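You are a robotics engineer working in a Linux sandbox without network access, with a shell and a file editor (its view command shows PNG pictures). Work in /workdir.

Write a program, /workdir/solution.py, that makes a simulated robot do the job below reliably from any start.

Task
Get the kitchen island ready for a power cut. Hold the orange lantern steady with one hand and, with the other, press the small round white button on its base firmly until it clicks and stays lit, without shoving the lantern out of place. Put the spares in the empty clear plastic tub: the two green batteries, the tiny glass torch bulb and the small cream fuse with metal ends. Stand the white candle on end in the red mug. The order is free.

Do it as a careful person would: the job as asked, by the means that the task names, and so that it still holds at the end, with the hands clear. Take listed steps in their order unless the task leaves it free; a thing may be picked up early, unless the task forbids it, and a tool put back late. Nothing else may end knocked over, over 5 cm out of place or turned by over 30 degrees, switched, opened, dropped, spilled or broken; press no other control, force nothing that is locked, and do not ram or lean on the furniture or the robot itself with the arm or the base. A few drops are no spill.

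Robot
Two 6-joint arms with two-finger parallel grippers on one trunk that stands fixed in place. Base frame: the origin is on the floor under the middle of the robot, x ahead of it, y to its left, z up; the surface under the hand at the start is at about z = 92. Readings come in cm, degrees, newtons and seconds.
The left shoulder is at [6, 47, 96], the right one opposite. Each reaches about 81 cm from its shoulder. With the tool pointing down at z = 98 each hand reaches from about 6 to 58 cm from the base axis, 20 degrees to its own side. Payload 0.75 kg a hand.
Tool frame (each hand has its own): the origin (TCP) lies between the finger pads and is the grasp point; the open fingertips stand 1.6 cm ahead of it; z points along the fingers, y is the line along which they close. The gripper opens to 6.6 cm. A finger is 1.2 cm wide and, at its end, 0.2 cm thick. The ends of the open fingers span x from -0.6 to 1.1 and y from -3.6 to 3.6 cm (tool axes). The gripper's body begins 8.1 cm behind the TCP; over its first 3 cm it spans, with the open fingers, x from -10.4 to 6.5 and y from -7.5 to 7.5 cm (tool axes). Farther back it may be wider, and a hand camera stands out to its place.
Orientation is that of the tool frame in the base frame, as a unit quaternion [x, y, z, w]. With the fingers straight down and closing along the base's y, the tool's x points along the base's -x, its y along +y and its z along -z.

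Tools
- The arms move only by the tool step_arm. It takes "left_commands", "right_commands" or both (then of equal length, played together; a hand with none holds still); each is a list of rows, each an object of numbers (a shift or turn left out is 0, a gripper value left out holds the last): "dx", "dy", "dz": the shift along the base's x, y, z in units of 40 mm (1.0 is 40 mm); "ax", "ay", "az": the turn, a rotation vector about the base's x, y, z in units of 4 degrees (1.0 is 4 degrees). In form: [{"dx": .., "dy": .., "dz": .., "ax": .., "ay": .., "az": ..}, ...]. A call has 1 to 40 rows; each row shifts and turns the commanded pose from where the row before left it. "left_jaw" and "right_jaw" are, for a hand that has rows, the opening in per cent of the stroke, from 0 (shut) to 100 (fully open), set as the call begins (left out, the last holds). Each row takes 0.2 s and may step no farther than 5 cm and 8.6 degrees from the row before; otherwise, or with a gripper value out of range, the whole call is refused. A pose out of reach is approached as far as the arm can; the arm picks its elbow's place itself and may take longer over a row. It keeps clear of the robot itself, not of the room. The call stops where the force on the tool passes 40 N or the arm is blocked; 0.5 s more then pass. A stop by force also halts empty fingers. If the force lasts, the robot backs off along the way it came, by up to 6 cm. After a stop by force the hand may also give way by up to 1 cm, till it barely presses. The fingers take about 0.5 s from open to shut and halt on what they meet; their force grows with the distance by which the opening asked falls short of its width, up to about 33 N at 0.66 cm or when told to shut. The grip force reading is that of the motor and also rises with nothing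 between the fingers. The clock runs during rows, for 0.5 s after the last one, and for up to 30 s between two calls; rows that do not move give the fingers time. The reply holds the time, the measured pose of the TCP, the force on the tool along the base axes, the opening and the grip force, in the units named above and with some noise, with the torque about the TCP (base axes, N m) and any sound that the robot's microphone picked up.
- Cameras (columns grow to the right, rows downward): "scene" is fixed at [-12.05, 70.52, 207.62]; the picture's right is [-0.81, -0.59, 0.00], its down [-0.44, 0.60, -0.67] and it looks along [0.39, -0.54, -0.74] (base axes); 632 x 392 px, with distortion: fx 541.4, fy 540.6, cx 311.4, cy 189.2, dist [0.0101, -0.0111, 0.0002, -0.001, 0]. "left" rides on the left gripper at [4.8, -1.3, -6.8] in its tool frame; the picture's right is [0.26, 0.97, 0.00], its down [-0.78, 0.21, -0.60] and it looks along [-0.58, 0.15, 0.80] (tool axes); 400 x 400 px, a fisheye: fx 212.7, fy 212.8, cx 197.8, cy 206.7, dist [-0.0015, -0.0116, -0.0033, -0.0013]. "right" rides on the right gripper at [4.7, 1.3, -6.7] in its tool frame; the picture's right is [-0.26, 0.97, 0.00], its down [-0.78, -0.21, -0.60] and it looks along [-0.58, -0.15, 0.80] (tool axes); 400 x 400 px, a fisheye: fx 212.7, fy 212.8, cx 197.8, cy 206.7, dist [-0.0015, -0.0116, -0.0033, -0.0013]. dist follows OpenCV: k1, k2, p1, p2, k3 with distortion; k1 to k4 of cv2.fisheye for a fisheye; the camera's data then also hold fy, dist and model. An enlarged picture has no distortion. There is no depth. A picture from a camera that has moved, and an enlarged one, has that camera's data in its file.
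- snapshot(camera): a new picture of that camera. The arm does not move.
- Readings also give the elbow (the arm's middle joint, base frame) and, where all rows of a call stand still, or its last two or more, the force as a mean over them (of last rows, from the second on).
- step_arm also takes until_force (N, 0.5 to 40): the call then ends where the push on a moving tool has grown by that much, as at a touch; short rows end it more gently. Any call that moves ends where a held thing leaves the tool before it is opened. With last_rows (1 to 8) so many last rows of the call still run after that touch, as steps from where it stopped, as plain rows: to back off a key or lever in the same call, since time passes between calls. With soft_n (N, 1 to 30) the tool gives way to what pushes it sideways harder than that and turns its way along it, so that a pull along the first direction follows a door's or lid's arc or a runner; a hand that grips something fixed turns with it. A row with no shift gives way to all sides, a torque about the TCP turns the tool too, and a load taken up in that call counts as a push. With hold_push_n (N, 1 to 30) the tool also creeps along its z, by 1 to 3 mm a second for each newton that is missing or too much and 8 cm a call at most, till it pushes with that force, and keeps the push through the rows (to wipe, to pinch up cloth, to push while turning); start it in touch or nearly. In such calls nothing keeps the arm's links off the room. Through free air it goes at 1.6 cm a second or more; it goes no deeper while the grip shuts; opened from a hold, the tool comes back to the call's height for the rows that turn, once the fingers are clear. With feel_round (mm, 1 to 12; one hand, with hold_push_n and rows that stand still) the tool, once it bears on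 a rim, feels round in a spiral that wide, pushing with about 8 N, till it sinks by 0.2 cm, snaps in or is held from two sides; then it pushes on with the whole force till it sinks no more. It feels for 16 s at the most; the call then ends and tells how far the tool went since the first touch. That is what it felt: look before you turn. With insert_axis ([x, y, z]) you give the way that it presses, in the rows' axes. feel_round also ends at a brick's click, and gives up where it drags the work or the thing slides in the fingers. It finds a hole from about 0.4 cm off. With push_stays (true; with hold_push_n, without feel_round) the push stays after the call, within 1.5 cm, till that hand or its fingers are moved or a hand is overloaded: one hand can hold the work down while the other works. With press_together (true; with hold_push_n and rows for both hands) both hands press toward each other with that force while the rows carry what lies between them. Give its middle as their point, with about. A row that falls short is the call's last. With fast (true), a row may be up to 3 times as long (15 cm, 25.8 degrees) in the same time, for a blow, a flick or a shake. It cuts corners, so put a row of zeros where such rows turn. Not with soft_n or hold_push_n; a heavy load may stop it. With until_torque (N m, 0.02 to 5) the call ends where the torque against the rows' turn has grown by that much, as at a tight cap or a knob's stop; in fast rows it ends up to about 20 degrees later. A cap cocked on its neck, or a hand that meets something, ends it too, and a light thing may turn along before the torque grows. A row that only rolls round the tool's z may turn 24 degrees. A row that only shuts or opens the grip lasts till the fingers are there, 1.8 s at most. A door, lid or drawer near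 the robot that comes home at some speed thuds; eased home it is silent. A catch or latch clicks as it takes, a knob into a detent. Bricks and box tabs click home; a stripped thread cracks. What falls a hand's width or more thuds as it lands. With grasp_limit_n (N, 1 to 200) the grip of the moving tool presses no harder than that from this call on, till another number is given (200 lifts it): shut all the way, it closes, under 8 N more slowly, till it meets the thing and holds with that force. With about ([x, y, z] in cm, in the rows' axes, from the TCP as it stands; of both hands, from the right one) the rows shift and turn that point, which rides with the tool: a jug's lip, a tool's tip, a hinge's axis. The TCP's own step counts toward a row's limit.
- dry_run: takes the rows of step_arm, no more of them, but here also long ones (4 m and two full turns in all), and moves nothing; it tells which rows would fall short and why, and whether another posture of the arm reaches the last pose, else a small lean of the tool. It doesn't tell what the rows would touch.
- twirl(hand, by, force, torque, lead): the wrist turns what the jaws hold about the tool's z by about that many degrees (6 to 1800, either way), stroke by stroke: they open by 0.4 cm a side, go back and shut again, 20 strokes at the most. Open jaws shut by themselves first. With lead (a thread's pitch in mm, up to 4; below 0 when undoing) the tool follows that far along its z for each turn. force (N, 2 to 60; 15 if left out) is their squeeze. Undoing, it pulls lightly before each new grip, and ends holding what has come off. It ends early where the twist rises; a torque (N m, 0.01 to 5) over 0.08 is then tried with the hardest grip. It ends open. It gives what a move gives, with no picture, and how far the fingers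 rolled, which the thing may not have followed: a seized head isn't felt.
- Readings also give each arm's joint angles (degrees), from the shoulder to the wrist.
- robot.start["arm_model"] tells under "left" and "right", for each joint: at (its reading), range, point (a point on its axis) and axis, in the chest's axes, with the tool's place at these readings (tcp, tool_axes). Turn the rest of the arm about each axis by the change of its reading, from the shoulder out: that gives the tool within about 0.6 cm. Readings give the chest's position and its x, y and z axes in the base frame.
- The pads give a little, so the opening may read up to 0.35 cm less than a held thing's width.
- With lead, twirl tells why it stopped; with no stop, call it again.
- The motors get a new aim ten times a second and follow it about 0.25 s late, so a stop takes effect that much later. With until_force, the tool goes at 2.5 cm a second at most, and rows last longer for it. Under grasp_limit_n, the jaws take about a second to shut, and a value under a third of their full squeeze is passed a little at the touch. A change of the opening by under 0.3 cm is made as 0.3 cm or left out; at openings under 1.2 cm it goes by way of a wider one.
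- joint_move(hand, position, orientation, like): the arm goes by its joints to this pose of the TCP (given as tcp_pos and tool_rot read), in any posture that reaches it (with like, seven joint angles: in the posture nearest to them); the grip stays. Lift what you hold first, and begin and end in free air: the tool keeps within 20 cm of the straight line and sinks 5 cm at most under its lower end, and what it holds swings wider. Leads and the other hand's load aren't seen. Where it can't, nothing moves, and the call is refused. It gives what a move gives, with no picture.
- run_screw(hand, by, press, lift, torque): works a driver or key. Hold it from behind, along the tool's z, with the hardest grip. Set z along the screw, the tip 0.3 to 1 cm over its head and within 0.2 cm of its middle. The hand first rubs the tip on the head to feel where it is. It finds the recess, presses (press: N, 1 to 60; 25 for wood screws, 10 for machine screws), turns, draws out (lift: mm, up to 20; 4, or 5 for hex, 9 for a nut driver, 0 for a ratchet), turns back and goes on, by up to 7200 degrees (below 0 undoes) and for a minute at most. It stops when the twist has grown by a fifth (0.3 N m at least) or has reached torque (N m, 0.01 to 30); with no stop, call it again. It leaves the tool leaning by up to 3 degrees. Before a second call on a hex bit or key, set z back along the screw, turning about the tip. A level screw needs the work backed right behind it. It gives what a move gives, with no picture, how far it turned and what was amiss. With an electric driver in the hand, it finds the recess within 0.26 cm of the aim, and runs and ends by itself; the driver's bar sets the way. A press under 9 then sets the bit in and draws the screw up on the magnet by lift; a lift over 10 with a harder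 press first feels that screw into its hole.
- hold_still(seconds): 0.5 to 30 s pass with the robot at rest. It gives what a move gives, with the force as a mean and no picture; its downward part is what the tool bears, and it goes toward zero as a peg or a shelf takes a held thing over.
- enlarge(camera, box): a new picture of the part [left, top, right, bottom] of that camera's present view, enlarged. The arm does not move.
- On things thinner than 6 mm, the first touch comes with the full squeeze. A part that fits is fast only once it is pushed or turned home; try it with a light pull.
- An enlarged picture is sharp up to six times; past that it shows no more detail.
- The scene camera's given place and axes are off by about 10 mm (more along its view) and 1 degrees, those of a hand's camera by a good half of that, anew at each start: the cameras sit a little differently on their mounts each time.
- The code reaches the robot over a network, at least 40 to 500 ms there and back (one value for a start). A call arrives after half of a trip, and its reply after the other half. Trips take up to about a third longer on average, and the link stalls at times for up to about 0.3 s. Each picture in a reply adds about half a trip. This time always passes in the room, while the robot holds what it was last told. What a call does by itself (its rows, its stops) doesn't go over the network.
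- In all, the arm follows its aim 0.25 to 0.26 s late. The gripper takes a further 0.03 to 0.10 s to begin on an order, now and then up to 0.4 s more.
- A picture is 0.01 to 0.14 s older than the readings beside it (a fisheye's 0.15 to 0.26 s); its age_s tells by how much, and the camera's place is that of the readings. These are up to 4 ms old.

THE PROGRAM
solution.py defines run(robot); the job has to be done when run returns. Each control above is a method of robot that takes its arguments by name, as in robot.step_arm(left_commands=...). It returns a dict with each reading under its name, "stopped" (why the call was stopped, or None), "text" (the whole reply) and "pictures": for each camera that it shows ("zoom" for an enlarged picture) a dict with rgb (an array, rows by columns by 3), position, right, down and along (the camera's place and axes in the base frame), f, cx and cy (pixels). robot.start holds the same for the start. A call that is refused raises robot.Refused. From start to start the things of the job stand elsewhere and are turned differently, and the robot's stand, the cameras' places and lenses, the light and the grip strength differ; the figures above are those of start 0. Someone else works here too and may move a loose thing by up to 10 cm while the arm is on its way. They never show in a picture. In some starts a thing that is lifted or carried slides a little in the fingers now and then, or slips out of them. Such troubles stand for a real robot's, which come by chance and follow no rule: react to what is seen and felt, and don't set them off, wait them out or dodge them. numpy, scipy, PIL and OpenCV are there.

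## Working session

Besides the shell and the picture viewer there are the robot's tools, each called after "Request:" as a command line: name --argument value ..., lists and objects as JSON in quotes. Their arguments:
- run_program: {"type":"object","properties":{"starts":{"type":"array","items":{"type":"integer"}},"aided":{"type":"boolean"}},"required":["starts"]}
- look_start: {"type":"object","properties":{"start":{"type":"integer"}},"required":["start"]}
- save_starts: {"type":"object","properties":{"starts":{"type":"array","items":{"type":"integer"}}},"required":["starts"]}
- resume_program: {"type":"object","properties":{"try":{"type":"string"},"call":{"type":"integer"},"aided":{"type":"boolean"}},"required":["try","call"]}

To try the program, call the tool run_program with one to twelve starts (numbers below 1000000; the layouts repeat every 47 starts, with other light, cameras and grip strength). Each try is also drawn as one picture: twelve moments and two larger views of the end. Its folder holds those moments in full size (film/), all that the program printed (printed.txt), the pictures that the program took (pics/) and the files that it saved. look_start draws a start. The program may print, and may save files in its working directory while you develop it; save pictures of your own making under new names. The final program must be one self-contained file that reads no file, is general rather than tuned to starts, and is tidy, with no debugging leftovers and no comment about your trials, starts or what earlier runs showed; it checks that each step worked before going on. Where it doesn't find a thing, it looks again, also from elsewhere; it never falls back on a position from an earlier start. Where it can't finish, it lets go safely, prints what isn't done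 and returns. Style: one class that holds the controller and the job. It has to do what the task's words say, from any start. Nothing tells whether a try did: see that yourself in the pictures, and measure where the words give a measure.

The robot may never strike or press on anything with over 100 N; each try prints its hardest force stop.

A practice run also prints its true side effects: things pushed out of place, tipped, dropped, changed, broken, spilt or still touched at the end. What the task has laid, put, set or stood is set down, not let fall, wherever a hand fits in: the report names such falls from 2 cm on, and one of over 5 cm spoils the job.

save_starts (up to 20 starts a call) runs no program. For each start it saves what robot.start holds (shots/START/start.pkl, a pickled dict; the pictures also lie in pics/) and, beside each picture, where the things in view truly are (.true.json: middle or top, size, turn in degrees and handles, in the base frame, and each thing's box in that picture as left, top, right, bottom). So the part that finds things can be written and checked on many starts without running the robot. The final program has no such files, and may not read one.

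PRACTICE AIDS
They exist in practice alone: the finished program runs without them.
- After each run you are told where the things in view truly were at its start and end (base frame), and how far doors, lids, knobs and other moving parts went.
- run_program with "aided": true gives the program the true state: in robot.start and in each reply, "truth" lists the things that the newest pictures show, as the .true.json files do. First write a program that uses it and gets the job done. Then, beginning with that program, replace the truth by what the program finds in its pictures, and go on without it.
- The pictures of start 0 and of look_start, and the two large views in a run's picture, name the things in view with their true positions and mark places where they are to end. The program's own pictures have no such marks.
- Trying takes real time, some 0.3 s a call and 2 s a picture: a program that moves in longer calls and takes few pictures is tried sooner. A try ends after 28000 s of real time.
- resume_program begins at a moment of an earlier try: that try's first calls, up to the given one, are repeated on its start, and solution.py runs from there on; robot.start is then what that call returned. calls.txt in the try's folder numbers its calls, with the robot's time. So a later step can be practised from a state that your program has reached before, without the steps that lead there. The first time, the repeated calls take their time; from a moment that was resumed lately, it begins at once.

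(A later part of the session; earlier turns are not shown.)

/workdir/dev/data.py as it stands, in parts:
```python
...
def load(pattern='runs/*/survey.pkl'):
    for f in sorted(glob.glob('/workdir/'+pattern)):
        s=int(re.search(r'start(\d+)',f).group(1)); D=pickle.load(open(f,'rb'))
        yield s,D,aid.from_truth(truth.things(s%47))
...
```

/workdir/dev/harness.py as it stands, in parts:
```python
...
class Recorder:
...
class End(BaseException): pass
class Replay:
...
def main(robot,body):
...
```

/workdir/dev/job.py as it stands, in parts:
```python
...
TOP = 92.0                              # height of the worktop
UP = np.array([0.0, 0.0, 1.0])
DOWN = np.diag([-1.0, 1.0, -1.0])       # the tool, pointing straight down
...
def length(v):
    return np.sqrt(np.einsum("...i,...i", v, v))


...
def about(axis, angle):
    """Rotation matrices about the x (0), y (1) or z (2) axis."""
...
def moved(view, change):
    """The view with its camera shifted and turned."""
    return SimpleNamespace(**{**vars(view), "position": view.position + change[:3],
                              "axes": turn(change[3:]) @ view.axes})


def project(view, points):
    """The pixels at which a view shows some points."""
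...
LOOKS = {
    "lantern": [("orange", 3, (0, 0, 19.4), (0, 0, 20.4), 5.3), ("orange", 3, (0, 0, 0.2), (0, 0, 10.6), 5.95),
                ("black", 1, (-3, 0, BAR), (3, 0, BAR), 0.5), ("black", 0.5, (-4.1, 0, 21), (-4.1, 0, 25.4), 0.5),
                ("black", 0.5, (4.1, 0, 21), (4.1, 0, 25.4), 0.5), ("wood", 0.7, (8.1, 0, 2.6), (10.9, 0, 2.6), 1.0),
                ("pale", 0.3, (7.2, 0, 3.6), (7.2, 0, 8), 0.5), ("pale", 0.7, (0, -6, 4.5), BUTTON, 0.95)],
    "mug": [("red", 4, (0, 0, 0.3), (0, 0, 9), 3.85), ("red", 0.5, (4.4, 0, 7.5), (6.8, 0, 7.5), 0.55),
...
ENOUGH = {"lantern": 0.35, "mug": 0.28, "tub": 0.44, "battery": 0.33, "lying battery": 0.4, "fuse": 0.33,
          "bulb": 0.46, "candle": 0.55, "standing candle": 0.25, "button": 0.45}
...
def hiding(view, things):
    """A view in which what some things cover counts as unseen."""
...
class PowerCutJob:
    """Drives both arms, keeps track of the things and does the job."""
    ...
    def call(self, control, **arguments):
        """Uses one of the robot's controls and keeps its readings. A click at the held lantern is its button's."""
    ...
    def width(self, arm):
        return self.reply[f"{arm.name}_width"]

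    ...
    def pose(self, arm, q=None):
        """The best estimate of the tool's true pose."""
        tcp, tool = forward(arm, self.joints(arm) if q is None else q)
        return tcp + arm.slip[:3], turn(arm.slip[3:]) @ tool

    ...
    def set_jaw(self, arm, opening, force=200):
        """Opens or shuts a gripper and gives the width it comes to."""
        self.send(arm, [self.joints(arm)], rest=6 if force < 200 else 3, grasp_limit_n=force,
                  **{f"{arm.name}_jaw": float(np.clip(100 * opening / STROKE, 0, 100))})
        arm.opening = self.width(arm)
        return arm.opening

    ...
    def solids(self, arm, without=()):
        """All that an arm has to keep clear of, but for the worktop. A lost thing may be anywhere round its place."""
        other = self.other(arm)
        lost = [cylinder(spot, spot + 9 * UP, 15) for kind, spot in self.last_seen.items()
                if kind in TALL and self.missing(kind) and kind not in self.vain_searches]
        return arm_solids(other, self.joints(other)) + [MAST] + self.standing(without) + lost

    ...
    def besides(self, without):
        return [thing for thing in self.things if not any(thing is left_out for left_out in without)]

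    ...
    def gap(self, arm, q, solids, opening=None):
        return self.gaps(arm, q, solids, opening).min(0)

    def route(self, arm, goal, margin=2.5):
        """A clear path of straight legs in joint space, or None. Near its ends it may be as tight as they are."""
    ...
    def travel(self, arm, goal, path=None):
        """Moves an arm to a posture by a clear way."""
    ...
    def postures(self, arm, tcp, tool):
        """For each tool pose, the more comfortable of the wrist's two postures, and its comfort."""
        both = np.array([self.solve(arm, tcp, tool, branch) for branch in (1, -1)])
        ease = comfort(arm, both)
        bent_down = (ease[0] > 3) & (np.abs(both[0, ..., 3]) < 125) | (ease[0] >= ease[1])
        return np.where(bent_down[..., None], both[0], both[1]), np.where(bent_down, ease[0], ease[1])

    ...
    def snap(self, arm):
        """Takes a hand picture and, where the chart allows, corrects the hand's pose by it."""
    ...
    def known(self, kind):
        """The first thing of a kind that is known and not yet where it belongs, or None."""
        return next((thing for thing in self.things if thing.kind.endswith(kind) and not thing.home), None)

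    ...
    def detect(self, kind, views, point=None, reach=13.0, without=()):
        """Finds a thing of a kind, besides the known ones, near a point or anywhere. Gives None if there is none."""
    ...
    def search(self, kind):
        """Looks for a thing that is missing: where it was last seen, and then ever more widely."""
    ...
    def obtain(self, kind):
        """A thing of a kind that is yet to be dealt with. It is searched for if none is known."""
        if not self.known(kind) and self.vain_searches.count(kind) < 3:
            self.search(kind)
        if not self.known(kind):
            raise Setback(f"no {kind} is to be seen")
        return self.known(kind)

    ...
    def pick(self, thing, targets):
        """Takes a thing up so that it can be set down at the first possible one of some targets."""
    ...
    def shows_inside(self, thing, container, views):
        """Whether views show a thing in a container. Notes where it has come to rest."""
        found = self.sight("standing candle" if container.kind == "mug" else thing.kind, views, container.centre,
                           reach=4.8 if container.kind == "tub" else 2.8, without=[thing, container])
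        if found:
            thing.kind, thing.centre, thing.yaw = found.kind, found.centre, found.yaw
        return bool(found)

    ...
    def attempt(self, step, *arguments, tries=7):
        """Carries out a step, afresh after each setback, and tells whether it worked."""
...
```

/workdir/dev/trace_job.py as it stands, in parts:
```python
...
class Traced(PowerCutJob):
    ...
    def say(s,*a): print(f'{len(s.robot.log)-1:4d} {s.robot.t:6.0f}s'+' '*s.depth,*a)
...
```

```bash
cd /workdir && python3 - <<'EOF'
import glob,re,collections
st=collections.Counter(); sc=collections.defaultdict(list)
for f in sorted(glob.glob('runs/02[789]*/log.txt')+glob.glob('runs/03[025]*/log.txt')):
    L=open(f).read().splitlines(); first=False
    for i,l in enumerate(L):
        if 'check_delivery' in l: first=True
        m=re.search(r'shows_inside ([a-z ]+)\(.*?\) (True|False)',l)
        if m:
            st[(m[1],first,m[2])]+=1
            if first and m[2]=='False': print(f[5:-8],l[:130])
            if first and m[2]=='True':
                for k in (1,2):
                    s=re.search(r"detect "+m[1]+r" \('.*?\)', ([0-9.]+)",L[i-k])
                    if s: sc[m[1]].append(float(s[1])); break
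            first=False
for k in sorted(st): print(k,st[k])
for k,v in sc.items(): print(k,sorted(v)[:10],len(v))
EOF
sed -n '/light_lantern/,$p' runs/035_start1001/log.txt | grep -v "push \[" | cut -c1-230 | head -40
```

```text
027_start190   86    162s   shows_inside bulb(53.9,8.8,0.0,-21) False err(0.3,0.3,-88) z1.0 t90
027_start191   84    188s   shows_inside bulb(55.9,12.5,0.0,-54) False err(-2.6,-2.3,-75) z1.0 t90
027_start192   81    162s   shows_inside bulb(52.2,5.5,0.0,157) False err(0.1,0.4,-1) z1.0 t67
027_start193   82    173s   shows_inside bulb(58.0,34.5,0.0,-137) False err(-0.3,-0.3,-6) z1.0 t45
027_start195   85    163s   shows_inside bulb(57.9,36.8,0.0,-82) False err(0.2,-0.6,-1) z1.0 t0
027_start200   90    188s   shows_inside bulb(52.7,-0.4,0.0,-157) False err(-2.8,-1.3,1) z1.0 t0
028_start188   99    192s   shows_inside bulb(51.0,19.4,0.0,122) False err(0.9,-0.2,-172) z0.9 t112
028_start201   81    175s   shows_inside bulb(55.6,17.3,0.0,-46) False err(-0.0,0.6,-10) z1.0 t0
028_start205   82    165s   shows_inside bulb(52.5,1.6,0.0,-176) False err(-1.8,-0.4,-2) z1.0 t45
029_start212   77    200s   shows_inside bulb(49.9,4.3,0.0,35) False err(1.3,0.1,27) z1.0 t45
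029_start214   45    124s   shows_inside fuse(47.1,4.6,0.0,167) False err(-3.2,-5.3,163) z0.7 t23
029_start214  129    322s   shows_inside bulb(57.1,-1.9,0.0,157) False err(-2.2,-2.2,164) z0.9 t134
029_start215   99    216s   shows_inside bulb(56.5,1.6,0.0,123) False err(-1.7,-0.2,-163) z0.9 t135
029_start217   81    155s   shows_inside bulb(68.9,19.5,0.0,166) False err(0.2,-0.3,2) z1.0 t22
029_start218   77    168s   shows_inside bulb(53.6,11.7,0.0,-1) False err(-2.2,-0.2,2) z0.9 t174
030_start238   84    151s   shows_inside bulb(56.2,12.5,0.0,90) False err(-0.3,2.2,17) z1.0 t0
030_start239   79    185s   shows_inside bulb(55.6,7.4,0.0,165) False err(-0.3,0.6,-15) z1.0 t58
032_start34   89    169s   shows_inside bulb(53.0,28.2,0.0,87) False err(0.5,0.9,0) z1.0 t67
032_start35   85    163s   shows_inside bulb(53.8,14.1,0.0,-13) False err(1.4,-0.6,8) z1.0 t45
035_start11011   83    170s   shows_inside bulb(54.3,23.5,0.0,-77) False err(0.2,0.4,-0) z1.0 t23
('battery', False, 'True') 51
('battery', True, 'True') 104
('bulb', False, 'False') 60
('bulb', False, 'True') 50
('bulb', True, 'False') 19
('bulb', True, 'True') 36
('fuse', False, 'False') 10
('fuse', False, 'True') 155
('fuse', True, 'False') 1
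('fuse', True, 'True') 55
('lying battery', False, 'True') 4
('lying battery', True, 'True') 6
('standing candle', True, 'True') 54
fuse [0.34, 0.39, 0.39, 0.4, 0.42, 0.44, 0.44, 0.45, 0.45, 0.46] 55
bulb [0.46, 0.46, 0.47, 0.47, 0.47, 0.48, 0.48, 0.48, 0.48, 0.49] 36
battery [0.36, 0.38, 0.38, 0.39, 0.39, 0.41, 0.42, 0.42, 0.42, 0.43] 104
standing candle [0.47, 0.47, 0.48, 0.48, 0.48, 0.48, 0.49, 0.49, 0.49, 0.49] 54
lying battery [0.41, 0.66, 0.71, 0.74, 0.76, 0.86] 6
 184    348s light_lantern
 185    348s  detect lantern ('lantern(58.1,-26.8,0.0,176)', 0.62, 'err(0.1,-0.1,0) z13.4 t0')
 185    348s  see_lantern lantern(58.1,-26.8,0.0,177) 0.61 err(0.1,-0.1,1) z13.4 t0
 185    348s  plan_press none
 185    348s  pressing_pose lantern(58.1,-26.8,0.0,177) -> lantern(41.3,-22.7,0.0,276)
 186    348s  detect lantern ('lantern(58.1,-26.8,0.0,176)', 0.62, 'err(0.1,-0.1,0) z13.4 t0')
 186    348s  see_lantern lantern(58.1,-26.8,0.0,176) 0.62 err(0.1,-0.1,0) z13.4 t0
 186    348s  plan_stroke right 18/18 lift 2 cost 0.3 y_z 0.07
 186    348s  stroke lantern * *
 186    348s   take_handle right lantern *
 187    356s    jaw right 3.8 -> 3.85 F 0.1 tip [ 26.3  -47.28  26.63] z [ 0.34 -0.01 -0.94] q [ -0. -35.  95.  -0. 100.  -0.]
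 189    360s    detect lantern ('lantern(58.1,-26.8,0.0,176)', 0.62, 'err(0.1,-0.1,0) z13.4 t0')
 189    360s    see_lantern lantern(58.1,-26.8,0.0,176) 0.61 err(0.1,-0.1,0) z13.4 t0
 194    367s    jaw right 0 -> 0.97 F 33.1 tip [ 57.52 -26.84  25.29] z [ 0.93 -0.05 -0.37] q [ 34.   5.  85. -56.  42.  67.]
 195    367s   take_handle seen lantern(57.9,-26.8,-0.3,176) 0.28 [([58.0, -26.7, 105.4], 176.0, 0), -0.0]
 198    370s   bear [0. 0. 6.] moved [0.04 0.01 0.05] F [  0.37   2.61 -12.96] [([58.1, -26.7, 105.5], 176.0, 0), -0.0]
   STOPPED 201 stopped in row 8 (right hand): the force on the tool passed its limit at 40 N (the readings are from after the stop); the commanded pose is now the measured one
 201    376s SETBACK the right arm was stopped: stopped in row 8 (right hand): the force on the tool passed its limit at 40 N (the readings are from after the stop); the commanded pose is now the measured one
 201    376s recover
 203    378s  before set down [([58.0, -26.2, 105.5], 180.0, 1), -0.0] 0.97
 205    380s  bear [0. 0. 0.] moved [0.01 0.01 0.  ] F [-6.57 -5.53 -3.66] [([58.0, -26.2, 105.5], 180.0, 1), -0.0]
 205    380s  release right 3.8
 206    382s   jaw right 3.8 -> 3.74 F 0.0 tip [ 57.54 -26.33  25.37] z [ 0.92  0.02 -0.39] q [ 32.   4.  85. -49.  39.  59.]
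 209    386s  let_go_of_handle [([57.9, -26.3, 105.4], 180.0, 0), -0.0]
 211    390s light_lantern
 212    390s  detect lantern ('lantern(58.0,-26.3,0.0,-180)', 0.58, 'err(0.1,-0.0,0) z13.4 t0')
 212    390s  see_lantern lantern(58.0,-26.3,0.0,-180) 0.57 err(0.1,-0.0,0) z13.4 t0
 212    390s  plan_press none
 212    390s  pressing_pose lantern(58.0,-26.3,0.0,-180) -> lantern(44.5,-23.0,0.0,237)
 213    390s  detect lantern ('lantern(58.0,-26.4,0.0,-180)', 0.59, 'err(0.1,-0.1,0) z13.4 t0')
 213    390s  see_lantern lantern(58.0,-26.3,0.0,180) 0.59 err(0.1,-0.0,-0) z13.4 t0
 213    390s  plan_stroke right 14/14 lift 2 cost 0.4 y_z 0.09
 213    390s  stroke lantern * *
 213    390s   take_handle right lantern *
 215    400s    detect lantern ('lantern(58.0,-26.3,0.0,-180)', 0.58, 'err(0.1,-0.0,0) z13.4 t0')
 215    400s    see_lantern lantern(58.0,-26.4,0.0,-180) 0.58 err(0.1,-0.1,0) z13.4 t0
 219    406s    jaw right 0 -> 0.97 F 32.8 tip [ 57.47 -26.45  25.54] z [ 0.96  0.02 -0.29] q [ 33.   2.  90. -63.  35.  74.]
 220    406s   take_handle seen lantern(57.9,-26.5,-0.3,179) 0.26 [([57.9, -26.3, 105.4], 180.0, 0), -0.0]
 223    410s   bear [0. 0. 6.] moved [-0.03  0.03  0.03] F [  0.41   1.85 -12.71] [([57.9, -26.3, 105.4], 179.0, 0), -0.0]
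 232    445s   before set down [([44.8, -22.5, 106.3], -124.0, 2), -0.0] 0.97
```

```bash
cd /workdir && cat > dev/inside.py <<'EOF'
"""Replays a run with its own job.py up to the batteries; keeps the views that look into the tub."""
import sys,pickle,importlib.util,io,contextlib,os,copy
sys.path.insert(0,'/workdir/dev')
run=os.path.abspath(sys.argv[1]); spec=importlib.util.spec_from_file_location('job',run+'/job.py'); job=importlib.util.module_from_spec(spec); sys.modules['job']=job; spec.loader.exec_module(job)
import harness, trace_job
from types import SimpleNamespace
os.chdir('/tmp'); cases=[]
def bare(v): return v and SimpleNamespace(**{k:({} if k=='cues' else x) for k,x in vars(v).items() if k!='arm'})
class R(trace_job.Traced):
    def look_into(s,c):
        views=super().look_into(c)
        cases.append(dict(n=len(s.robot.log)-1,views=[bare(v) for v in views],things=copy.deepcopy(s.things),let_go=copy.deepcopy(s.let_go),edge=s.edge,truth=copy.deepcopy(s.truth)))
        return views
    def deliver(s,kind,*a):
        if kind=='battery': raise harness.End('battery')
        return super().deliver(kind,*a)
rec=harness.Recorder(harness.Replay(run))
with contextlib.redirect_stdout(io.StringIO()):
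    try: R(rec).run(); e='done'
    except harness.End as x: e=x
print(run[-14:],e,len(cases),'cases'); pickle.dump(cases,open(run+'/inside.pkl','wb'))
EOF
export OMP_NUM_THREADS=1 OPENBLAS_NUM_THREADS=1; ls -d runs/02[789]* runs/03[025]* | xargs -P2 -n1 python3 dev/inside.py 2>&1 | awk '{print $2,$3}' | sort | uniq -c
```

```text
Still running in the background as job /tmp/bash_jobs.1000/9788e5dd32e3 (pid 13220).
```

```bash
cd /workdir && cat /tmp/bash_jobs.1000/9788e5dd32e3/stdout; cat > dev/inside_eval.py <<'EOF'
import sys,glob,pickle; sys.path.insert(0,'/workdir/dev')
import job
from job import *
LOOKS['bulb cap']=LOOKS['bulb'][:1]; ENOUGH['bulb cap']=0; ENOUGH['bulb']=0
pos,neg=[],[]
for f in sorted(glob.glob('/workdir/runs/*/inside.pkl')):
    for c in pickle.load(open(f,'rb')):
        s=PowerCutJob.__new__(PowerCutJob); s.things=c['things']; s.edge=c['edge']; s.random=np.random.default_rng(0)
        tub=s.known('tub'); t=c['let_go']
        if t.kind=='fuse':
            if not s.shows_inside(t,tub,c['views']): continue
            s.things=s.besides([t])+[t]
        T=[x for x in c['truth'] if x.kind=='bulb']; inside=bool(T) and length(T[0].centre-tub.centre)<6.5
        out=[s.detect(k,c['views'],tub.centre,reach=4.8,without=[tub]+[t]*(t.kind=='bulb')) for k in ('bulb','bulb cap')]
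        sc=[o.score if o else 0 for o in out]; err=[round(float(length(o.centre-T[0].centre)),1) if o and inside else -1 for o in out]
        (pos if inside else neg).append((*np.round(sc,2).tolist(),*err,f.split('/')[-2],c['n']))
print(len(pos),'pos',len(neg),'neg')
for k in (0,1):
    print('pos',k,[(p[k],p[2+k]) for p in sorted(pos,key=lambda p:p[k])[:22]]); print('neg',k,[(p[k],p[4][:3]+p[4][9:]) for p in sorted(neg,key=lambda p:-p[k])[:8]])
    print('errs',sorted(p[2+k] for p in pos)[-12:])
print(sorted(pos,key=lambda p:p[1])[:6])
EOF
python3 dev/inside_eval.py
```

```text
     54 battery 2
      1 battery 3
      1 done 0
55 pos 15 neg
pos 0 [(0.11, 9.8), (0.15, 7.8), (0.16, 8.0), (0.17, 2.0), (0.17, 6.8), (0.18, 9.1), (0.18, 5.6), (0.2, 7.5), (0.21, 1.6), (0.22, 4.4), (0.24, 1.2), (0.26, 3.4), (0.31, 7.0), (0.32, 1.1), (0.34, 0.6), (0.36, 0.2), (0.38, 8.4), (0.38, 0.7), (0.41, 3.1), (0.42, 1.6), (0.42, 0.8), (0.45, 0.8)]
neg 0 [(0.26, '028205'), (0.25, '027193'), (0.23, '028199'), (0.23, '029214'), (0.23, '03239'), (0.22, '027192'), (0.21, '029209'), (0.21, '030242')]
errs [7.0, 7.3, 7.4, 7.5, 7.7, 7.8, 8.0, 8.1, 8.4, 8.8, 9.1, 9.8]
pos 1 [(0.0, -1), (0.0, -1), (0.0, -1), (0.0, -1), (0.0, -1), (0.0, -1), (0.0, -1), (0.0, -1), (0.32, 0.8), (0.33, 1.9), (0.38, 0.3), (0.45, 0.6), (0.47, 0.1), (0.48, 7.1), (0.49, 0.4), (0.51, 8.8), (0.52, 1.1), (0.53, 0.2), (0.53, 0.3), (0.56, 8.1), (0.56, 0.7), (0.57, 1.0)]
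neg 1 [(0.37, '027194'), (0.35, '028199'), (0.35, '03239'), (0.33, '027192'), (0.14, '029214'), (0.0, '027193'), (0.0, '028188'), (0.0, '028197')]
errs [2.1, 2.2, 2.9, 3.7, 5.3, 7.1, 7.1, 7.8, 8.0, 8.1, 8.8, 8.9]
[(0.26, 0.0, 3.4, -1, '027_start189', 84), (0.2, 0.0, 7.5, -1, '027_start193', 82), (0.17, 0.0, 2.0, -1, '029_start213', 129), (0.16, 0.0, 8.0, -1, '029_start217', 81), (0.21, 0.0, 1.6, -1, '030_start220', 84), (0.15, 0.0, 7.8, -1, '030_start221', 83)]
```

```bash
cd /workdir && sed -i "s/t=c\['let_go'\]/t=next((x for x in s.things if x.kind==c['let_go'].kind),c['let_go'])/" dev/inside_eval.py && python3 dev/inside_eval.py
```

```text
55 pos 55 neg
pos 0 [(0.15, 9.1), (0.18, 9.1), (0.27, 1.3), (0.31, 0.8), (0.36, 0.2), (0.36, 0.7), (0.37, 1.8), (0.39, 0.4), (0.39, 1.3), (0.39, 1.9), (0.42, 0.3), (0.42, 0.9), (0.43, 0.5), (0.44, 2.9), (0.44, 0.8), (0.45, 0.5), (0.45, 0.9), (0.46, 7.7), (0.46, 1.6), (0.46, 0.5), (0.46, 1.2), (0.47, 1.1)]
neg 0 [(0.52, '029211'), (0.46, '029208'), (0.34, '03511011'), (0.28, '028198'), (0.27, '028205'), (0.27, '030241'), (0.26, '027189'), (0.26, '030237')]
errs [1.9, 2.0, 2.1, 2.9, 6.4, 6.7, 7.4, 7.7, 8.1, 8.8, 9.1, 9.1]
pos 1 [(0.0, -1), (0.38, 0.3), (0.4, 1.3), (0.47, 0.1), (0.48, 0.3), (0.49, 0.7), (0.51, 1.3), (0.52, 1.1), (0.53, 0.5), (0.53, 0.2), (0.53, 2.0), (0.57, 1.5), (0.57, 0.7), (0.59, 0.2), (0.61, 1.3), (0.62, 0.4), (0.63, 5.7), (0.63, 2.5), (0.64, 0.8), (0.65, 0.9), (0.65, 1.4), (0.67, 0.6)]
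neg 1 [(0.73, '029211'), (0.55, '029208'), (0.5, '03511011'), (0.41, '0351001'), (0.4, '028198'), (0.37, '027194'), (0.35, '027190'), (0.35, '028199')]
errs [1.7, 1.8, 2.0, 2.0, 2.2, 2.5, 5.3, 5.7, 5.8, 7.1, 7.3, 8.0]
[(0.15, 0.0, 9.1, -1, '030_start238', 84), (0.31, 0.38, 0.8, 0.3, '027_start200', 90), (0.27, 0.4, 1.3, 1.3, '032_start34', 89), (0.36, 0.47, 0.2, 0.1, '029_start214', 129), (0.42, 0.48, 0.3, 0.3, '028_start205', 82), (0.42, 0.49, 0.9, 0.7, '030_start239', 79)]
```

```bash
cd /workdir && cat >> dev/inside_eval.py <<'EOF'
tiles=[]
for p in [p for p in pos if p[1]<0.46 or p[3]>2.2]+[p for p in neg if p[1]>0.39]:
    c=next(c for c in pickle.load(open(f'/workdir/runs/{p[4]}/inside.pkl','rb')) if c['n']==p[5]); tub=next(t for t in c['things'] if t.kind=='tub')
    row=[]
    for v in c['views']:
        v=hiding(v,[t for t in c['things'] if t.kind=='fuse' and c['let_go'].kind=='bulb'])
        px=project(v,tub.centre+UP); h=7.5*v.focal[0]/length(v.position-tub.centre); s=130/h
        im=np.clip(v.rgb[...,::-1],0,255).astype(np.uint8).copy(); im[...,0][v.seen==0]=255
        row.append(cv2.warpAffine(im,np.array([[s,0,130-s*px[0]],[0,s,130-s*px[1]]]),(260,260),flags=cv2.INTER_CUBIC))
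    while len(row)<2: row.append(row[0]*0)
    t=np.hstack(row); cv2.putText(t,f'{p[4][:3]}_{p[4][9:]} {p[1]} {p[3]}',(3,15),0,0.55,(0,0,255),2); tiles.append(t)
while len(tiles)%3: tiles.append(tiles[0]*0)
cv2.imwrite('/tmp/a.png',np.vstack([np.hstack(tiles[i:i+3]) for i in range(0,len(tiles),3)]))
EOF
python3 dev/inside_eval.py >/dev/null
```

```text
(no output)
```

View /tmp/a.png

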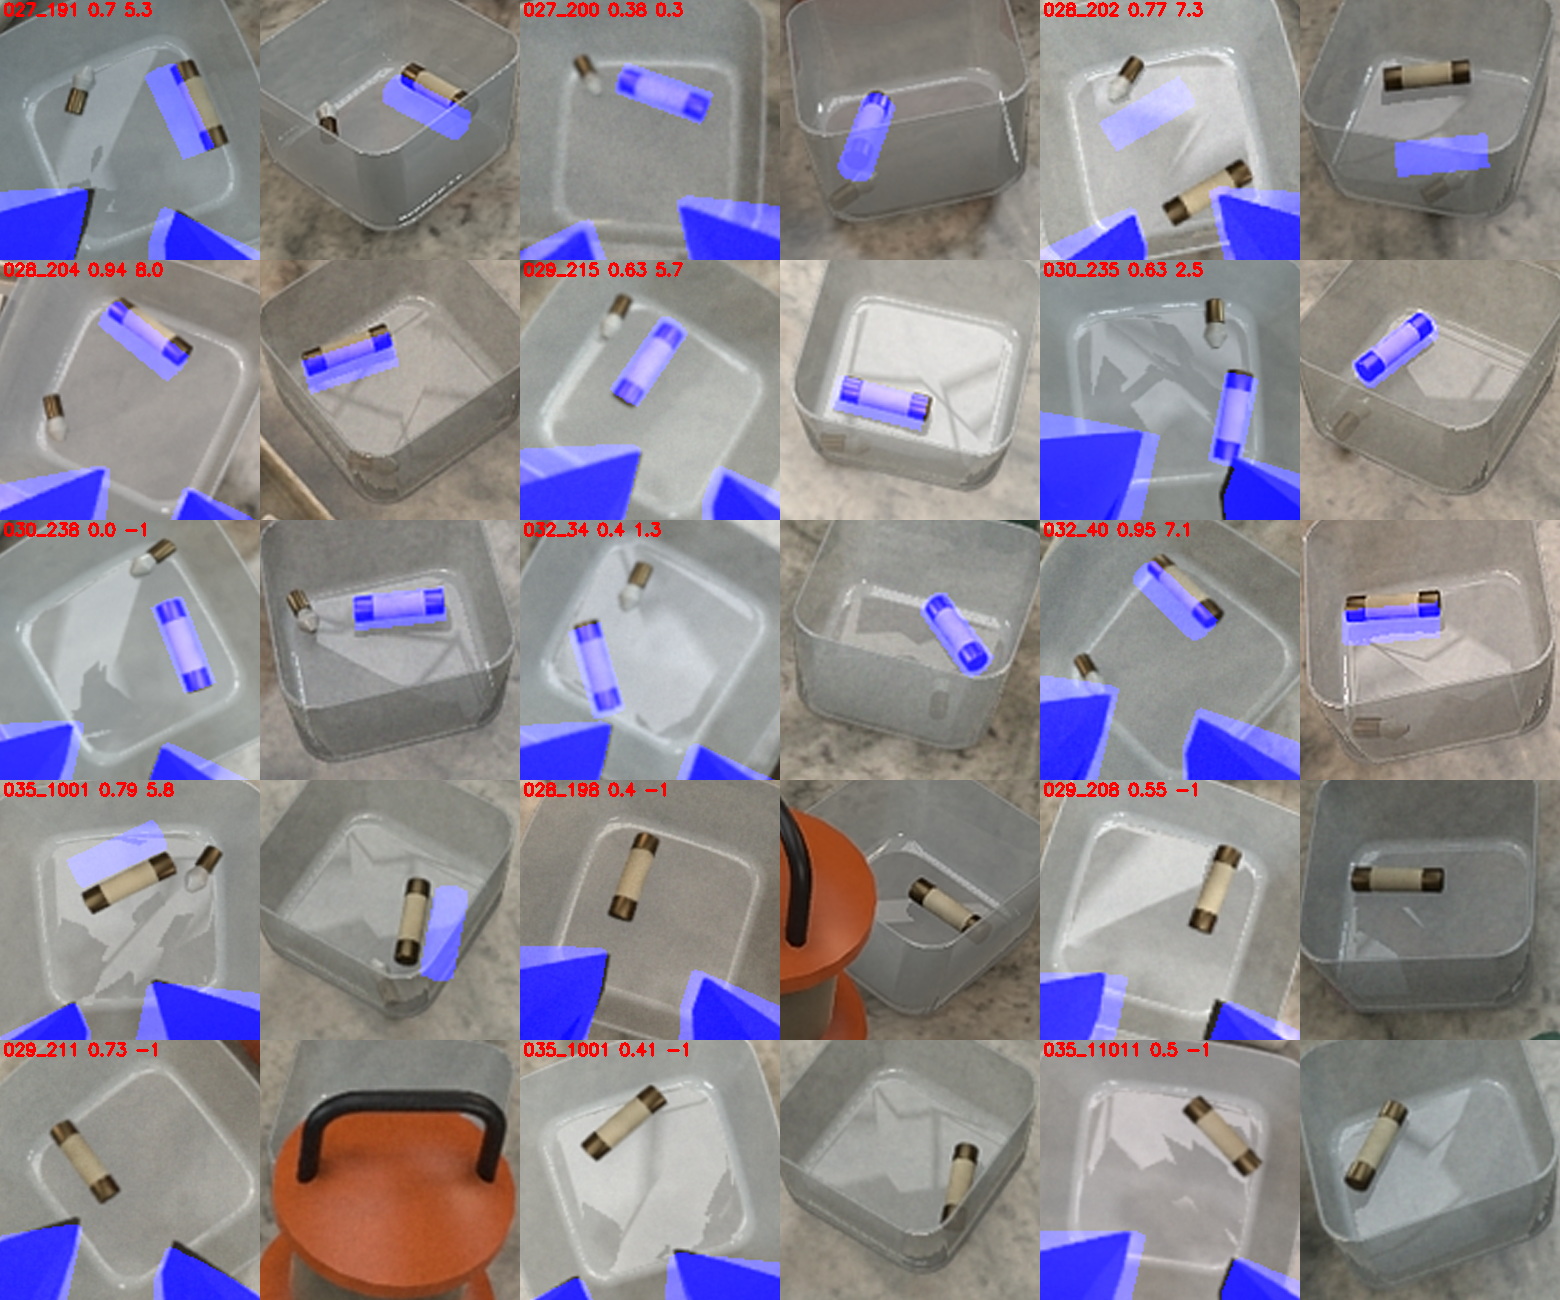

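```bash
cd /workdir && cat > dev/inside_eval2.py <<'EOF'
import sys,glob,pickle; sys.path.insert(0,'/workdir/dev')
import job
from job import *
LOOKS['bulb cap']=LOOKS['bulb'][:1]; ENOUGH['bulb cap']=0; ENOUGH['bulb']=0; ENOUGH['fuse']=0
nv,reach,lift=int(sys.argv[1]),float(sys.argv[2]),float(sys.argv[3])
pos,neg,fs=[],[],[]
for f in sorted(glob.glob('/workdir/runs/*/inside.pkl')):
    for c in pickle.load(open(f,'rb')):
        s=PowerCutJob.__new__(PowerCutJob); s.things=c['things']; s.edge=c['edge']; s.random=np.random.default_rng(0)
        tub=s.known('tub'); t=next((x for x in s.things if x.kind==c['let_go'].kind),c['let_go'])
        views=[moved(v,np.r_[-lift*UP,0,0,0]) for v in c['views'][:nv]]
        s.things=[x for x in s.things if x.kind!='fuse' and (x.kind!='bulb' or not x.home)]
        fuse=s.detect('fuse',views,tub.centre,reach=reach,without=[tub]); s.things+=[fuse]*bool(fuse); fs.append(round(fuse.score,2) if fuse else 0)
        T=[x for x in c['truth'] if x.kind=='bulb']; inside=bool(T) and length(T[0].centre-tub.centre)<6.5
        out=[s.detect(k,views,tub.centre,reach=reach,without=[tub]) for k in ('bulb','bulb cap')]
        sc=[o.score if o else 0 for o in out]; err=[round(float(length(o.centre-T[0].centre)),1) if o and inside else -1 for o in out]
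        (pos if inside else neg).append((*np.round(sc,2).tolist(),*err,f.split('/')[-2],c['n']))
print(sys.argv[1:],len(pos),'pos',len(neg),'neg; fuse',sorted(fs)[:8])
for k in (0,1):
    print(' pos',k,[(p[k],p[2+k]) for p in sorted(pos,key=lambda p:p[k])[:10]]); print(' neg',k,[(p[k],p[4][:3]+p[4][9:]) for p in sorted(neg,key=lambda p:-p[k])[:5]])
    print(' errs',sorted(p[2+k] for p in pos)[-8:])
EOF
export OMP_NUM_THREADS=1; (python3 dev/inside_eval2.py 1 5.5 0.4 > /tmp/o1 &  python3 dev/inside_eval2.py 2 5.5 0.4 > /tmp/o2; wait); cat /tmp/o1 /tmp/o2
```

```text
['1', '5.5', '0.4'] 55 pos 56 neg; fuse [0, 0.44, 0.45, 0.47, 0.51, 0.52, 0.53, 0.53]
 pos 0 [(0.37, 1.2), (0.42, 0.7), (0.45, 1.2), (0.47, 0.3), (0.48, 0.4), (0.49, 1.0), (0.49, 0.8), (0.51, 0.6), (0.51, 0.6), (0.51, 1.3)]
 neg 0 [(0.59, '029208'), (0.57, '028199'), (0.52, '029211'), (0.34, '030236'), (0.32, '027194')]
 errs [1.3, 1.3, 1.6, 1.7, 1.9, 1.9, 1.9, 2.9]
 pos 1 [(0.52, 0.5), (0.53, 1.2), (0.56, 0.4), (0.57, 0.8), (0.6, 0.2), (0.61, 0.6), (0.62, 0.8), (0.64, 0.2), (0.64, 0.1), (0.65, 1.1)]
 neg 1 [(0.94, '028199'), (0.79, '029208'), (0.73, '029211'), (0.69, '030238'), (0.64, '03511011')]
 errs [1.5, 1.8, 1.9, 1.9, 2.0, 2.1, 2.1, 2.9]
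['2', '5.5', '0.4'] 55 pos 56 neg; fuse [0, 0.34, 0.36, 0.39, 0.4, 0.41, 0.41, 0.42]
 pos 0 [(0.26, 1.2), (0.3, 0.7), (0.34, 0.3), (0.35, 0.8), (0.36, 1.7), (0.38, 0.6), (0.4, 0.4), (0.4, 1.9), (0.41, 1.7), (0.41, 0.3)]
 neg 0 [(0.52, '029211'), (0.47, '029208'), (0.4, '028199'), (0.36, '027189'), (0.31, '030238')]
 errs [1.6, 1.6, 1.7, 1.7, 1.8, 1.9, 2.8, 7.4]
 pos 1 [(0.38, 0.5), (0.39, 0.4), (0.4, 1.3), (0.42, 0.8), (0.45, 0.2), (0.46, 0.6), (0.5, 1.1), (0.51, 0.9), (0.53, 0.2), (0.53, 0.5)]
 neg 1 [(0.73, '029211'), (0.64, '028199'), (0.51, '029208'), (0.48, '03238'), (0.48, '03511011')]
 errs [1.9, 1.9, 1.9, 1.9, 2.0, 2.1, 2.9, 7.5]
```

```bash
cd /workdir && cat > dev/exp_swing.py <<'EOF'
import sys,shutil,copy,pickle; sys.path.insert(0,'/workdir/dev')
import trace_job, harness, job
from job import *
def bare(v): return v and SimpleNamespace(**{k:({} if k=='cues' else x) for k,x in vars(v).items() if k!='arm'})
def body(robot):
    s=trace_job.Traced(robot); s.attempt(s.survey); rnd=np.random.default_rng(int(1000*robot.start['left_tcp_pos'][0])); cases=[]
    def mugs():
        mug=s.obtain('mug'); out=[]
        for _ in range(3): out.append(dict(views=[bare(v) for v in s.look_into(mug)],things=copy.deepcopy(s.things),edge=s.edge))
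        pickle.dump(out,open('emptymug.pkl','wb'))
    s.attempt(mugs)
    s.attempt(lambda: s.pick(s.obtain('candle'),[s.obtain('mug')])); arm=next(a for a in s.arms if a.held)
    arm.held.spheres=np.vstack([arm.held.spheres,[[0,0,8,3.]]])
    def go(pitch,flip):
        for _ in range(300):
            tool=about(2,rnd.uniform(-60,60))@about(1,-pitch)@DOWN@about(2,180*flip); tcp=np.array([rnd.uniform(33,50),arm.shoulder[1]+rnd.uniform(-8,12),TOP+rnd.uniform(25,30)])
            q,ease=s.postures(arm,tcp,tool)
            if ease>3 and s.gap(arm,q,s.solids(arm))>4 and length(tcp-s.known('lantern').centre-20*UP)>21:
                path=s.route(arm,q)
                if path: s.travel(arm,q,path); return True
    def keep():
        v=s.snap(arm); s.call('snapshot',camera='scene') if not any('candle' in t['name'] for t in s.raw) else None
        cases.append(dict(n=len(s.robot.log)-1,kind='candle',view=bare(v),pose=s.pose(arm),lens=arm.lens+arm.lens_error,lens_axes=arm.lens_axes,opening=arm.opening,width=s.width(arm),
            tcp=arm.held.grasp.tcp,tool=arm.held.grasp.tool,raw=copy.deepcopy(s.raw),reg=v.points is not None,arm=arm.name))
        s.say('kept',s.width(arm),[t for t in s.raw if 'candle' in t['name']]); pickle.dump(cases,open('held.pkl','wb'))
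    keep()
    for k in range(4):
        if not go(rnd.uniform(0,55),rnd.integers(2)): continue
        s.set_jaw(arm,0,1+(k%2)); s.call('hold_still',seconds=1.5); s.set_jaw(arm,0)
        if s.width(arm)<1: break
        keep()
        if go(rnd.uniform(60,95),rnd.integers(2)): keep()
def run(robot):
    shutil.copy('/workdir/dev/job.py','job.py'); harness.main(robot,body)
EOF
cp dev/exp_swing.py solution.py
```

```text
(no output)
```

Request:
run_program --starts '[11011,300]' --aided true

```text
start 11011: the program ran to its end; ended at 197 s after 89 calls; force stops 0; side effects: candle is still touched; picture: runs/036_start11011/film.png
truly, at the start (base frame, cm): wind-up lantern middle [49.5, -10.9, 105.4], turned -70.0 degrees; lantern switch middle [43.5, -13.0, 96.5], slid to -0.0 (shut 0.0, open 0.4); torch battery middle [37.6, 32.5, 95.0], turned -79.0 degrees; food tub middle [51.7, 20.5, 95.5], turned -87.0 degrees; torch battery middle [42.8, 38.4, 95.0], turned -156.0 degrees; torch bulb middle [34.9, 4.7, 92.6], turned 41.0 degrees; cartridge fuse middle [33.2, 24.8, 92.7], turned 88.0 degrees; household candle middle [33.9, -15.1, 93.0], turned -14.0 degrees; red mug middle [41.0, -34.0, 96.5], turned -57.0 degrees; island gadget cupboard right drawer middle [46.8, -51.7, 76.8], slid to 0.0 (shut 0.0, open 30.0); fried plantain piece middle [67.6, -38.4, 93.9], turned 90.0 degrees; juice glass middle [63.0, 5.0, 96.8], turned 90.0 degrees
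truly, at the end (base frame, cm): wind-up lantern middle [49.5, -10.9, 105.4], turned -70.0 degrees; lantern switch middle [43.5, -13.0, 96.5], slid to -0.0 (shut 0.0, open 0.4); torch battery middle [37.6, 32.5, 95.0], turned -79.0 degrees; food tub middle [51.7, 20.5, 95.5], turned -87.0 degrees; torch battery middle [42.8, 38.4, 95.0], turned -156.0 degrees; torch bulb middle [34.9, 4.7, 92.6], turned 41.0 degrees; cartridge fuse middle [33.2, 24.8, 92.7], turned 88.0 degrees; household candle middle [43.0, -53.1, 123.4], turned 117.0 degrees; red mug middle [41.0, -34.0, 96.5], turned -57.0 degrees; fried plantain piece middle [67.6, -38.4, 93.9], turned 90.0 degrees; fried plantain piece middle [67.6, -33.6, 93.9], turned 90.0 degrees; side plate middle [70.0, -36.0, 93.0], turned 90.0 degrees; fried plantain piece middle [72.4, -38.4, 93.9], turned 90.0 degrees; juice glass middle [62.0, 40.0, 96.8], turned 90.0 degrees; sugar cane stick middle [59.2, 58.0, 93.4], turned -176.0 degrees
truly, parts that move: lantern switch slides from 0 (shut) to 4 (open) mm: -0 at the start, -0 to -0 on the way, -0 at the end; island gadget cupboard right drawer slides from 0 (shut) to 300 (open) mm: 0 at the start, 0 to 0 on the way, 0 at the end; lantern crank turns from 0 (shut) to 360 (open) degrees: 0 at the start, 0 to 0 on the way, 0 at the end; island gadget cupboard left drawer slides from 0 (shut) to 300 (open) mm: 0 at the start, 0 to 0 on the way, 0 at the end

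start 300: the program ran to its end; ended at 213 s after 89 calls; force stops 0; side effects: candle is still touched; picture: runs/036_start300/film.png
truly, at the start (base frame, cm): wind-up lantern middle [55.2, -17.1, 105.4], turned -110.0 degrees; lantern switch middle [49.2, -14.9, 96.5], slid to -0.0 (shut 0.0, open 0.4); torch battery middle [43.8, 28.9, 95.0], turned 62.0 degrees; food tub middle [56.5, 10.2, 95.5], turned -80.0 degrees; torch battery middle [48.6, 21.5, 95.0], turned -150.0 degrees; torch bulb middle [37.6, -7.4, 92.6], turned 53.0 degrees; cartridge fuse middle [37.1, 20.6, 92.7], turned -131.0 degrees; household candle middle [50.9, -32.8, 93.1], turned -75.0 degrees; red mug middle [52.8, -46.4, 96.5], turned 40.0 degrees; sugar cane stick middle [64.2, 43.0, 93.4], turned -176.0 degrees
truly, at the end (base frame, cm): wind-up lantern middle [55.2, -17.1, 105.4], turned -110.0 degrees; lantern switch middle [49.2, -14.9, 96.5], slid to -0.0 (shut 0.0, open 0.4); torch battery middle [43.8, 28.9, 95.0], turned 62.0 degrees; food tub middle [56.5, 10.2, 95.5], turned -80.0 degrees; torch battery middle [48.6, 21.5, 95.0], turned -150.0 degrees; torch bulb middle [37.6, -7.4, 92.6], turned 53.0 degrees; cartridge fuse middle [37.1, 20.6, 92.7], turned -131.0 degrees; household candle middle [46.0, -44.8, 120.0], turned 76.0 degrees; red mug middle [52.8, -46.4, 96.5], turned 40.0 degrees; lantern crank middle [52.1, -25.4, 95.5], turned to 0.1 degrees (shut 0.0, open 360.0); juice glass middle [67.0, -33.0, 96.8], turned 90.0 degrees; fried plantain piece middle [72.6, -48.6, 93.9], turned 90.0 degrees; fried plantain piece middle [72.6, -53.4, 93.9], turned 90.0 degrees; side plate middle [75.0, -51.0, 93.0], turned 90.0 degrees
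truly, parts that move: lantern switch slides from 0 (shut) to 4 (open) mm: -0 at the start, -0 to -0 on the way, -0 at the end; lantern crank turns from 0 (shut) to 360 (open) degrees: 0.1 at the start, 0.1 to 0.1 on the way, 0.1 at the end; island bowl cupboard left drawer slides from 0 (shut) to 300 (open) mm: 0 at the start, 0 to 0 on the way, 0 at the end; cane mill crank turns from 0 (shut) to 360 (open) degrees: -0 at the start, -0 to -0 on the way, -0 at the end; island bowl cupboard right drawer slides from 0 (shut) to 300 (open) mm: 0 at the start, 0 to 0 on the way, 0 at the end; island gadget cupboard left drawer slides from 0 (shut) to 300 (open) mm: 0 at the start, 0 to 0 on the way, 0 at the end
```

```bash
cd /workdir && cp dev/final_v1.py solution.py; grep -h "kept\|SETBACK\|Error" runs/036*/log.txt | cut -c1-200
```

```text
  59    115s kept 1.95 [{'name': 'household candle', 'centre': [33.8, -14.7, 100.2], 'size': [2.1, 16.0, 2.1], 'yaw': -14.0, 'tilt': 0, 'foot_top_z': [99.1, 101.3]}]
  64    128s kept 1.95 [{'name': 'household candle', 'centre': [38.9, -45.5, 116.8], 'size': [2.1, 16.0, 2.1], 'yaw': -149.0, 'tilt': 32, 'foot_top_z': [111.6, 121.9]}]
  66    133s kept 1.95 [{'name': 'household candle', 'centre': [42.3, -41.4, 124.3], 'size': [2.1, 16.0, 2.1], 'yaw': 143.0, 'tilt': 54, 'foot_top_z': [117.2, 131.4]}]
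  72    150s kept 1.95 [{'name': 'household candle', 'centre': [46.9, -37.4, 121.8], 'size': [2.1, 16.0, 2.1], 'yaw': 72.0, 'tilt': 20, 'foot_top_z': [118.1, 125.5]}]
  74    157s kept 1.95 [{'name': 'household candle', 'centre': [45.0, -50.3, 113.0], 'size': [2.1, 16.0, 2.1], 'yaw': -74.0, 'tilt': 89, 'foot_top_z': [104.9, 121.0]}]
  79    167s kept 1.95 [{'name': 'household candle', 'centre': [32.4, -49.2, 117.2], 'size': [2.1, 16.0, 2.1], 'yaw': -139.0, 'tilt': 26, 'foot_top_z': [112.8, 121.7]}]
  81    174s kept 1.95 [{'name': 'household candle', 'centre': [35.1, -38.5, 112.9], 'size': [2.1, 16.0, 2.1], 'yaw': -56.0, 'tilt': 101, 'foot_top_z': [104.8, 121.0]}]
  86    185s kept 1.95 [{'name': 'household candle', 'centre': [48.2, -57.7, 120.4], 'size': [2.1, 16.0, 2.1], 'yaw': 57.0, 'tilt': 18, 'foot_top_z': [117.0, 123.8]}]
  89    197s kept 1.95 [{'name': 'household candle', 'centre': [43.0, -53.1, 123.4], 'size': [2.1, 16.0, 2.1], 'yaw': 117.0, 'tilt': 64, 'foot_top_z': [115.8, 131.1]}]
  61    134s kept 1.95 [{'name': 'household candle', 'centre': [50.6, -33.0, 100.4], 'size': [2.1, 16.0, 2.1], 'yaw': -75.0, 'tilt': 161, 'foot_top_z': [99.0, 101.8]}]
  66    146s kept 1.95 [{'name': 'household candle', 'centre': [40.4, -37.7, 111.9], 'size': [2.1, 16.0, 2.1], 'yaw': 30.0, 'tilt': 79, 'foot_top_z': [103.8, 120.0]}]
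  68    154s kept 1.95 [{'name': 'household candle', 'centre': [54.2, -53.6, 118.0], 'size': [2.1, 16.0, 2.1], 'yaw': -140.0, 'tilt': 146, 'foot_top_z': [113.3, 122.6]}]
  73    167s kept 1.95 [{'name': 'household candle', 'centre': [53.1, -51.5, 114.3], 'size': [2.1, 16.0, 2.1], 'yaw': 19.0, 'tilt': 41, 'foot_top_z': [108.7, 120.0]}]
  75    175s kept 1.95 [{'name': 'household candle', 'centre': [41.2, -45.0, 115.8], 'size': [2.1, 16.0, 2.1], 'yaw': -149.0, 'tilt': 140, 'foot_top_z': [110.2, 121.4]}]
  80    184s kept 1.95 [{'name': 'household candle', 'centre': [37.3, -41.2, 113.0], 'size': [2.1, 16.0, 2.1], 'yaw': -164.0, 'tilt': 115, 'foot_top_z': [105.2, 120.7]}]
  82    191s kept 1.95 [{'name': 'household candle', 'centre': [42.8, -51.3, 116.4], 'size': [2.1, 16.0, 2.1], 'yaw': -64.0, 'tilt': 151, 'foot_top_z': [112.8, 120.0]}]
  87    204s kept 1.95 [{'name': 'household candle', 'centre': [51.7, -44.5, 117.1], 'size': [2.1, 16.0, 2.1], 'yaw': -154.0, 'tilt': 125, 'foot_top_z': [110.0, 124.2]}]
  89    212s kept 1.95 [{'name': 'household candle', 'centre': [46.0, -44.8, 120.0], 'size': [2.1, 16.0, 2.1], 'yaw': 76.0, 'tilt': 27, 'foot_top_z': [116.8, 123.2]}]
```

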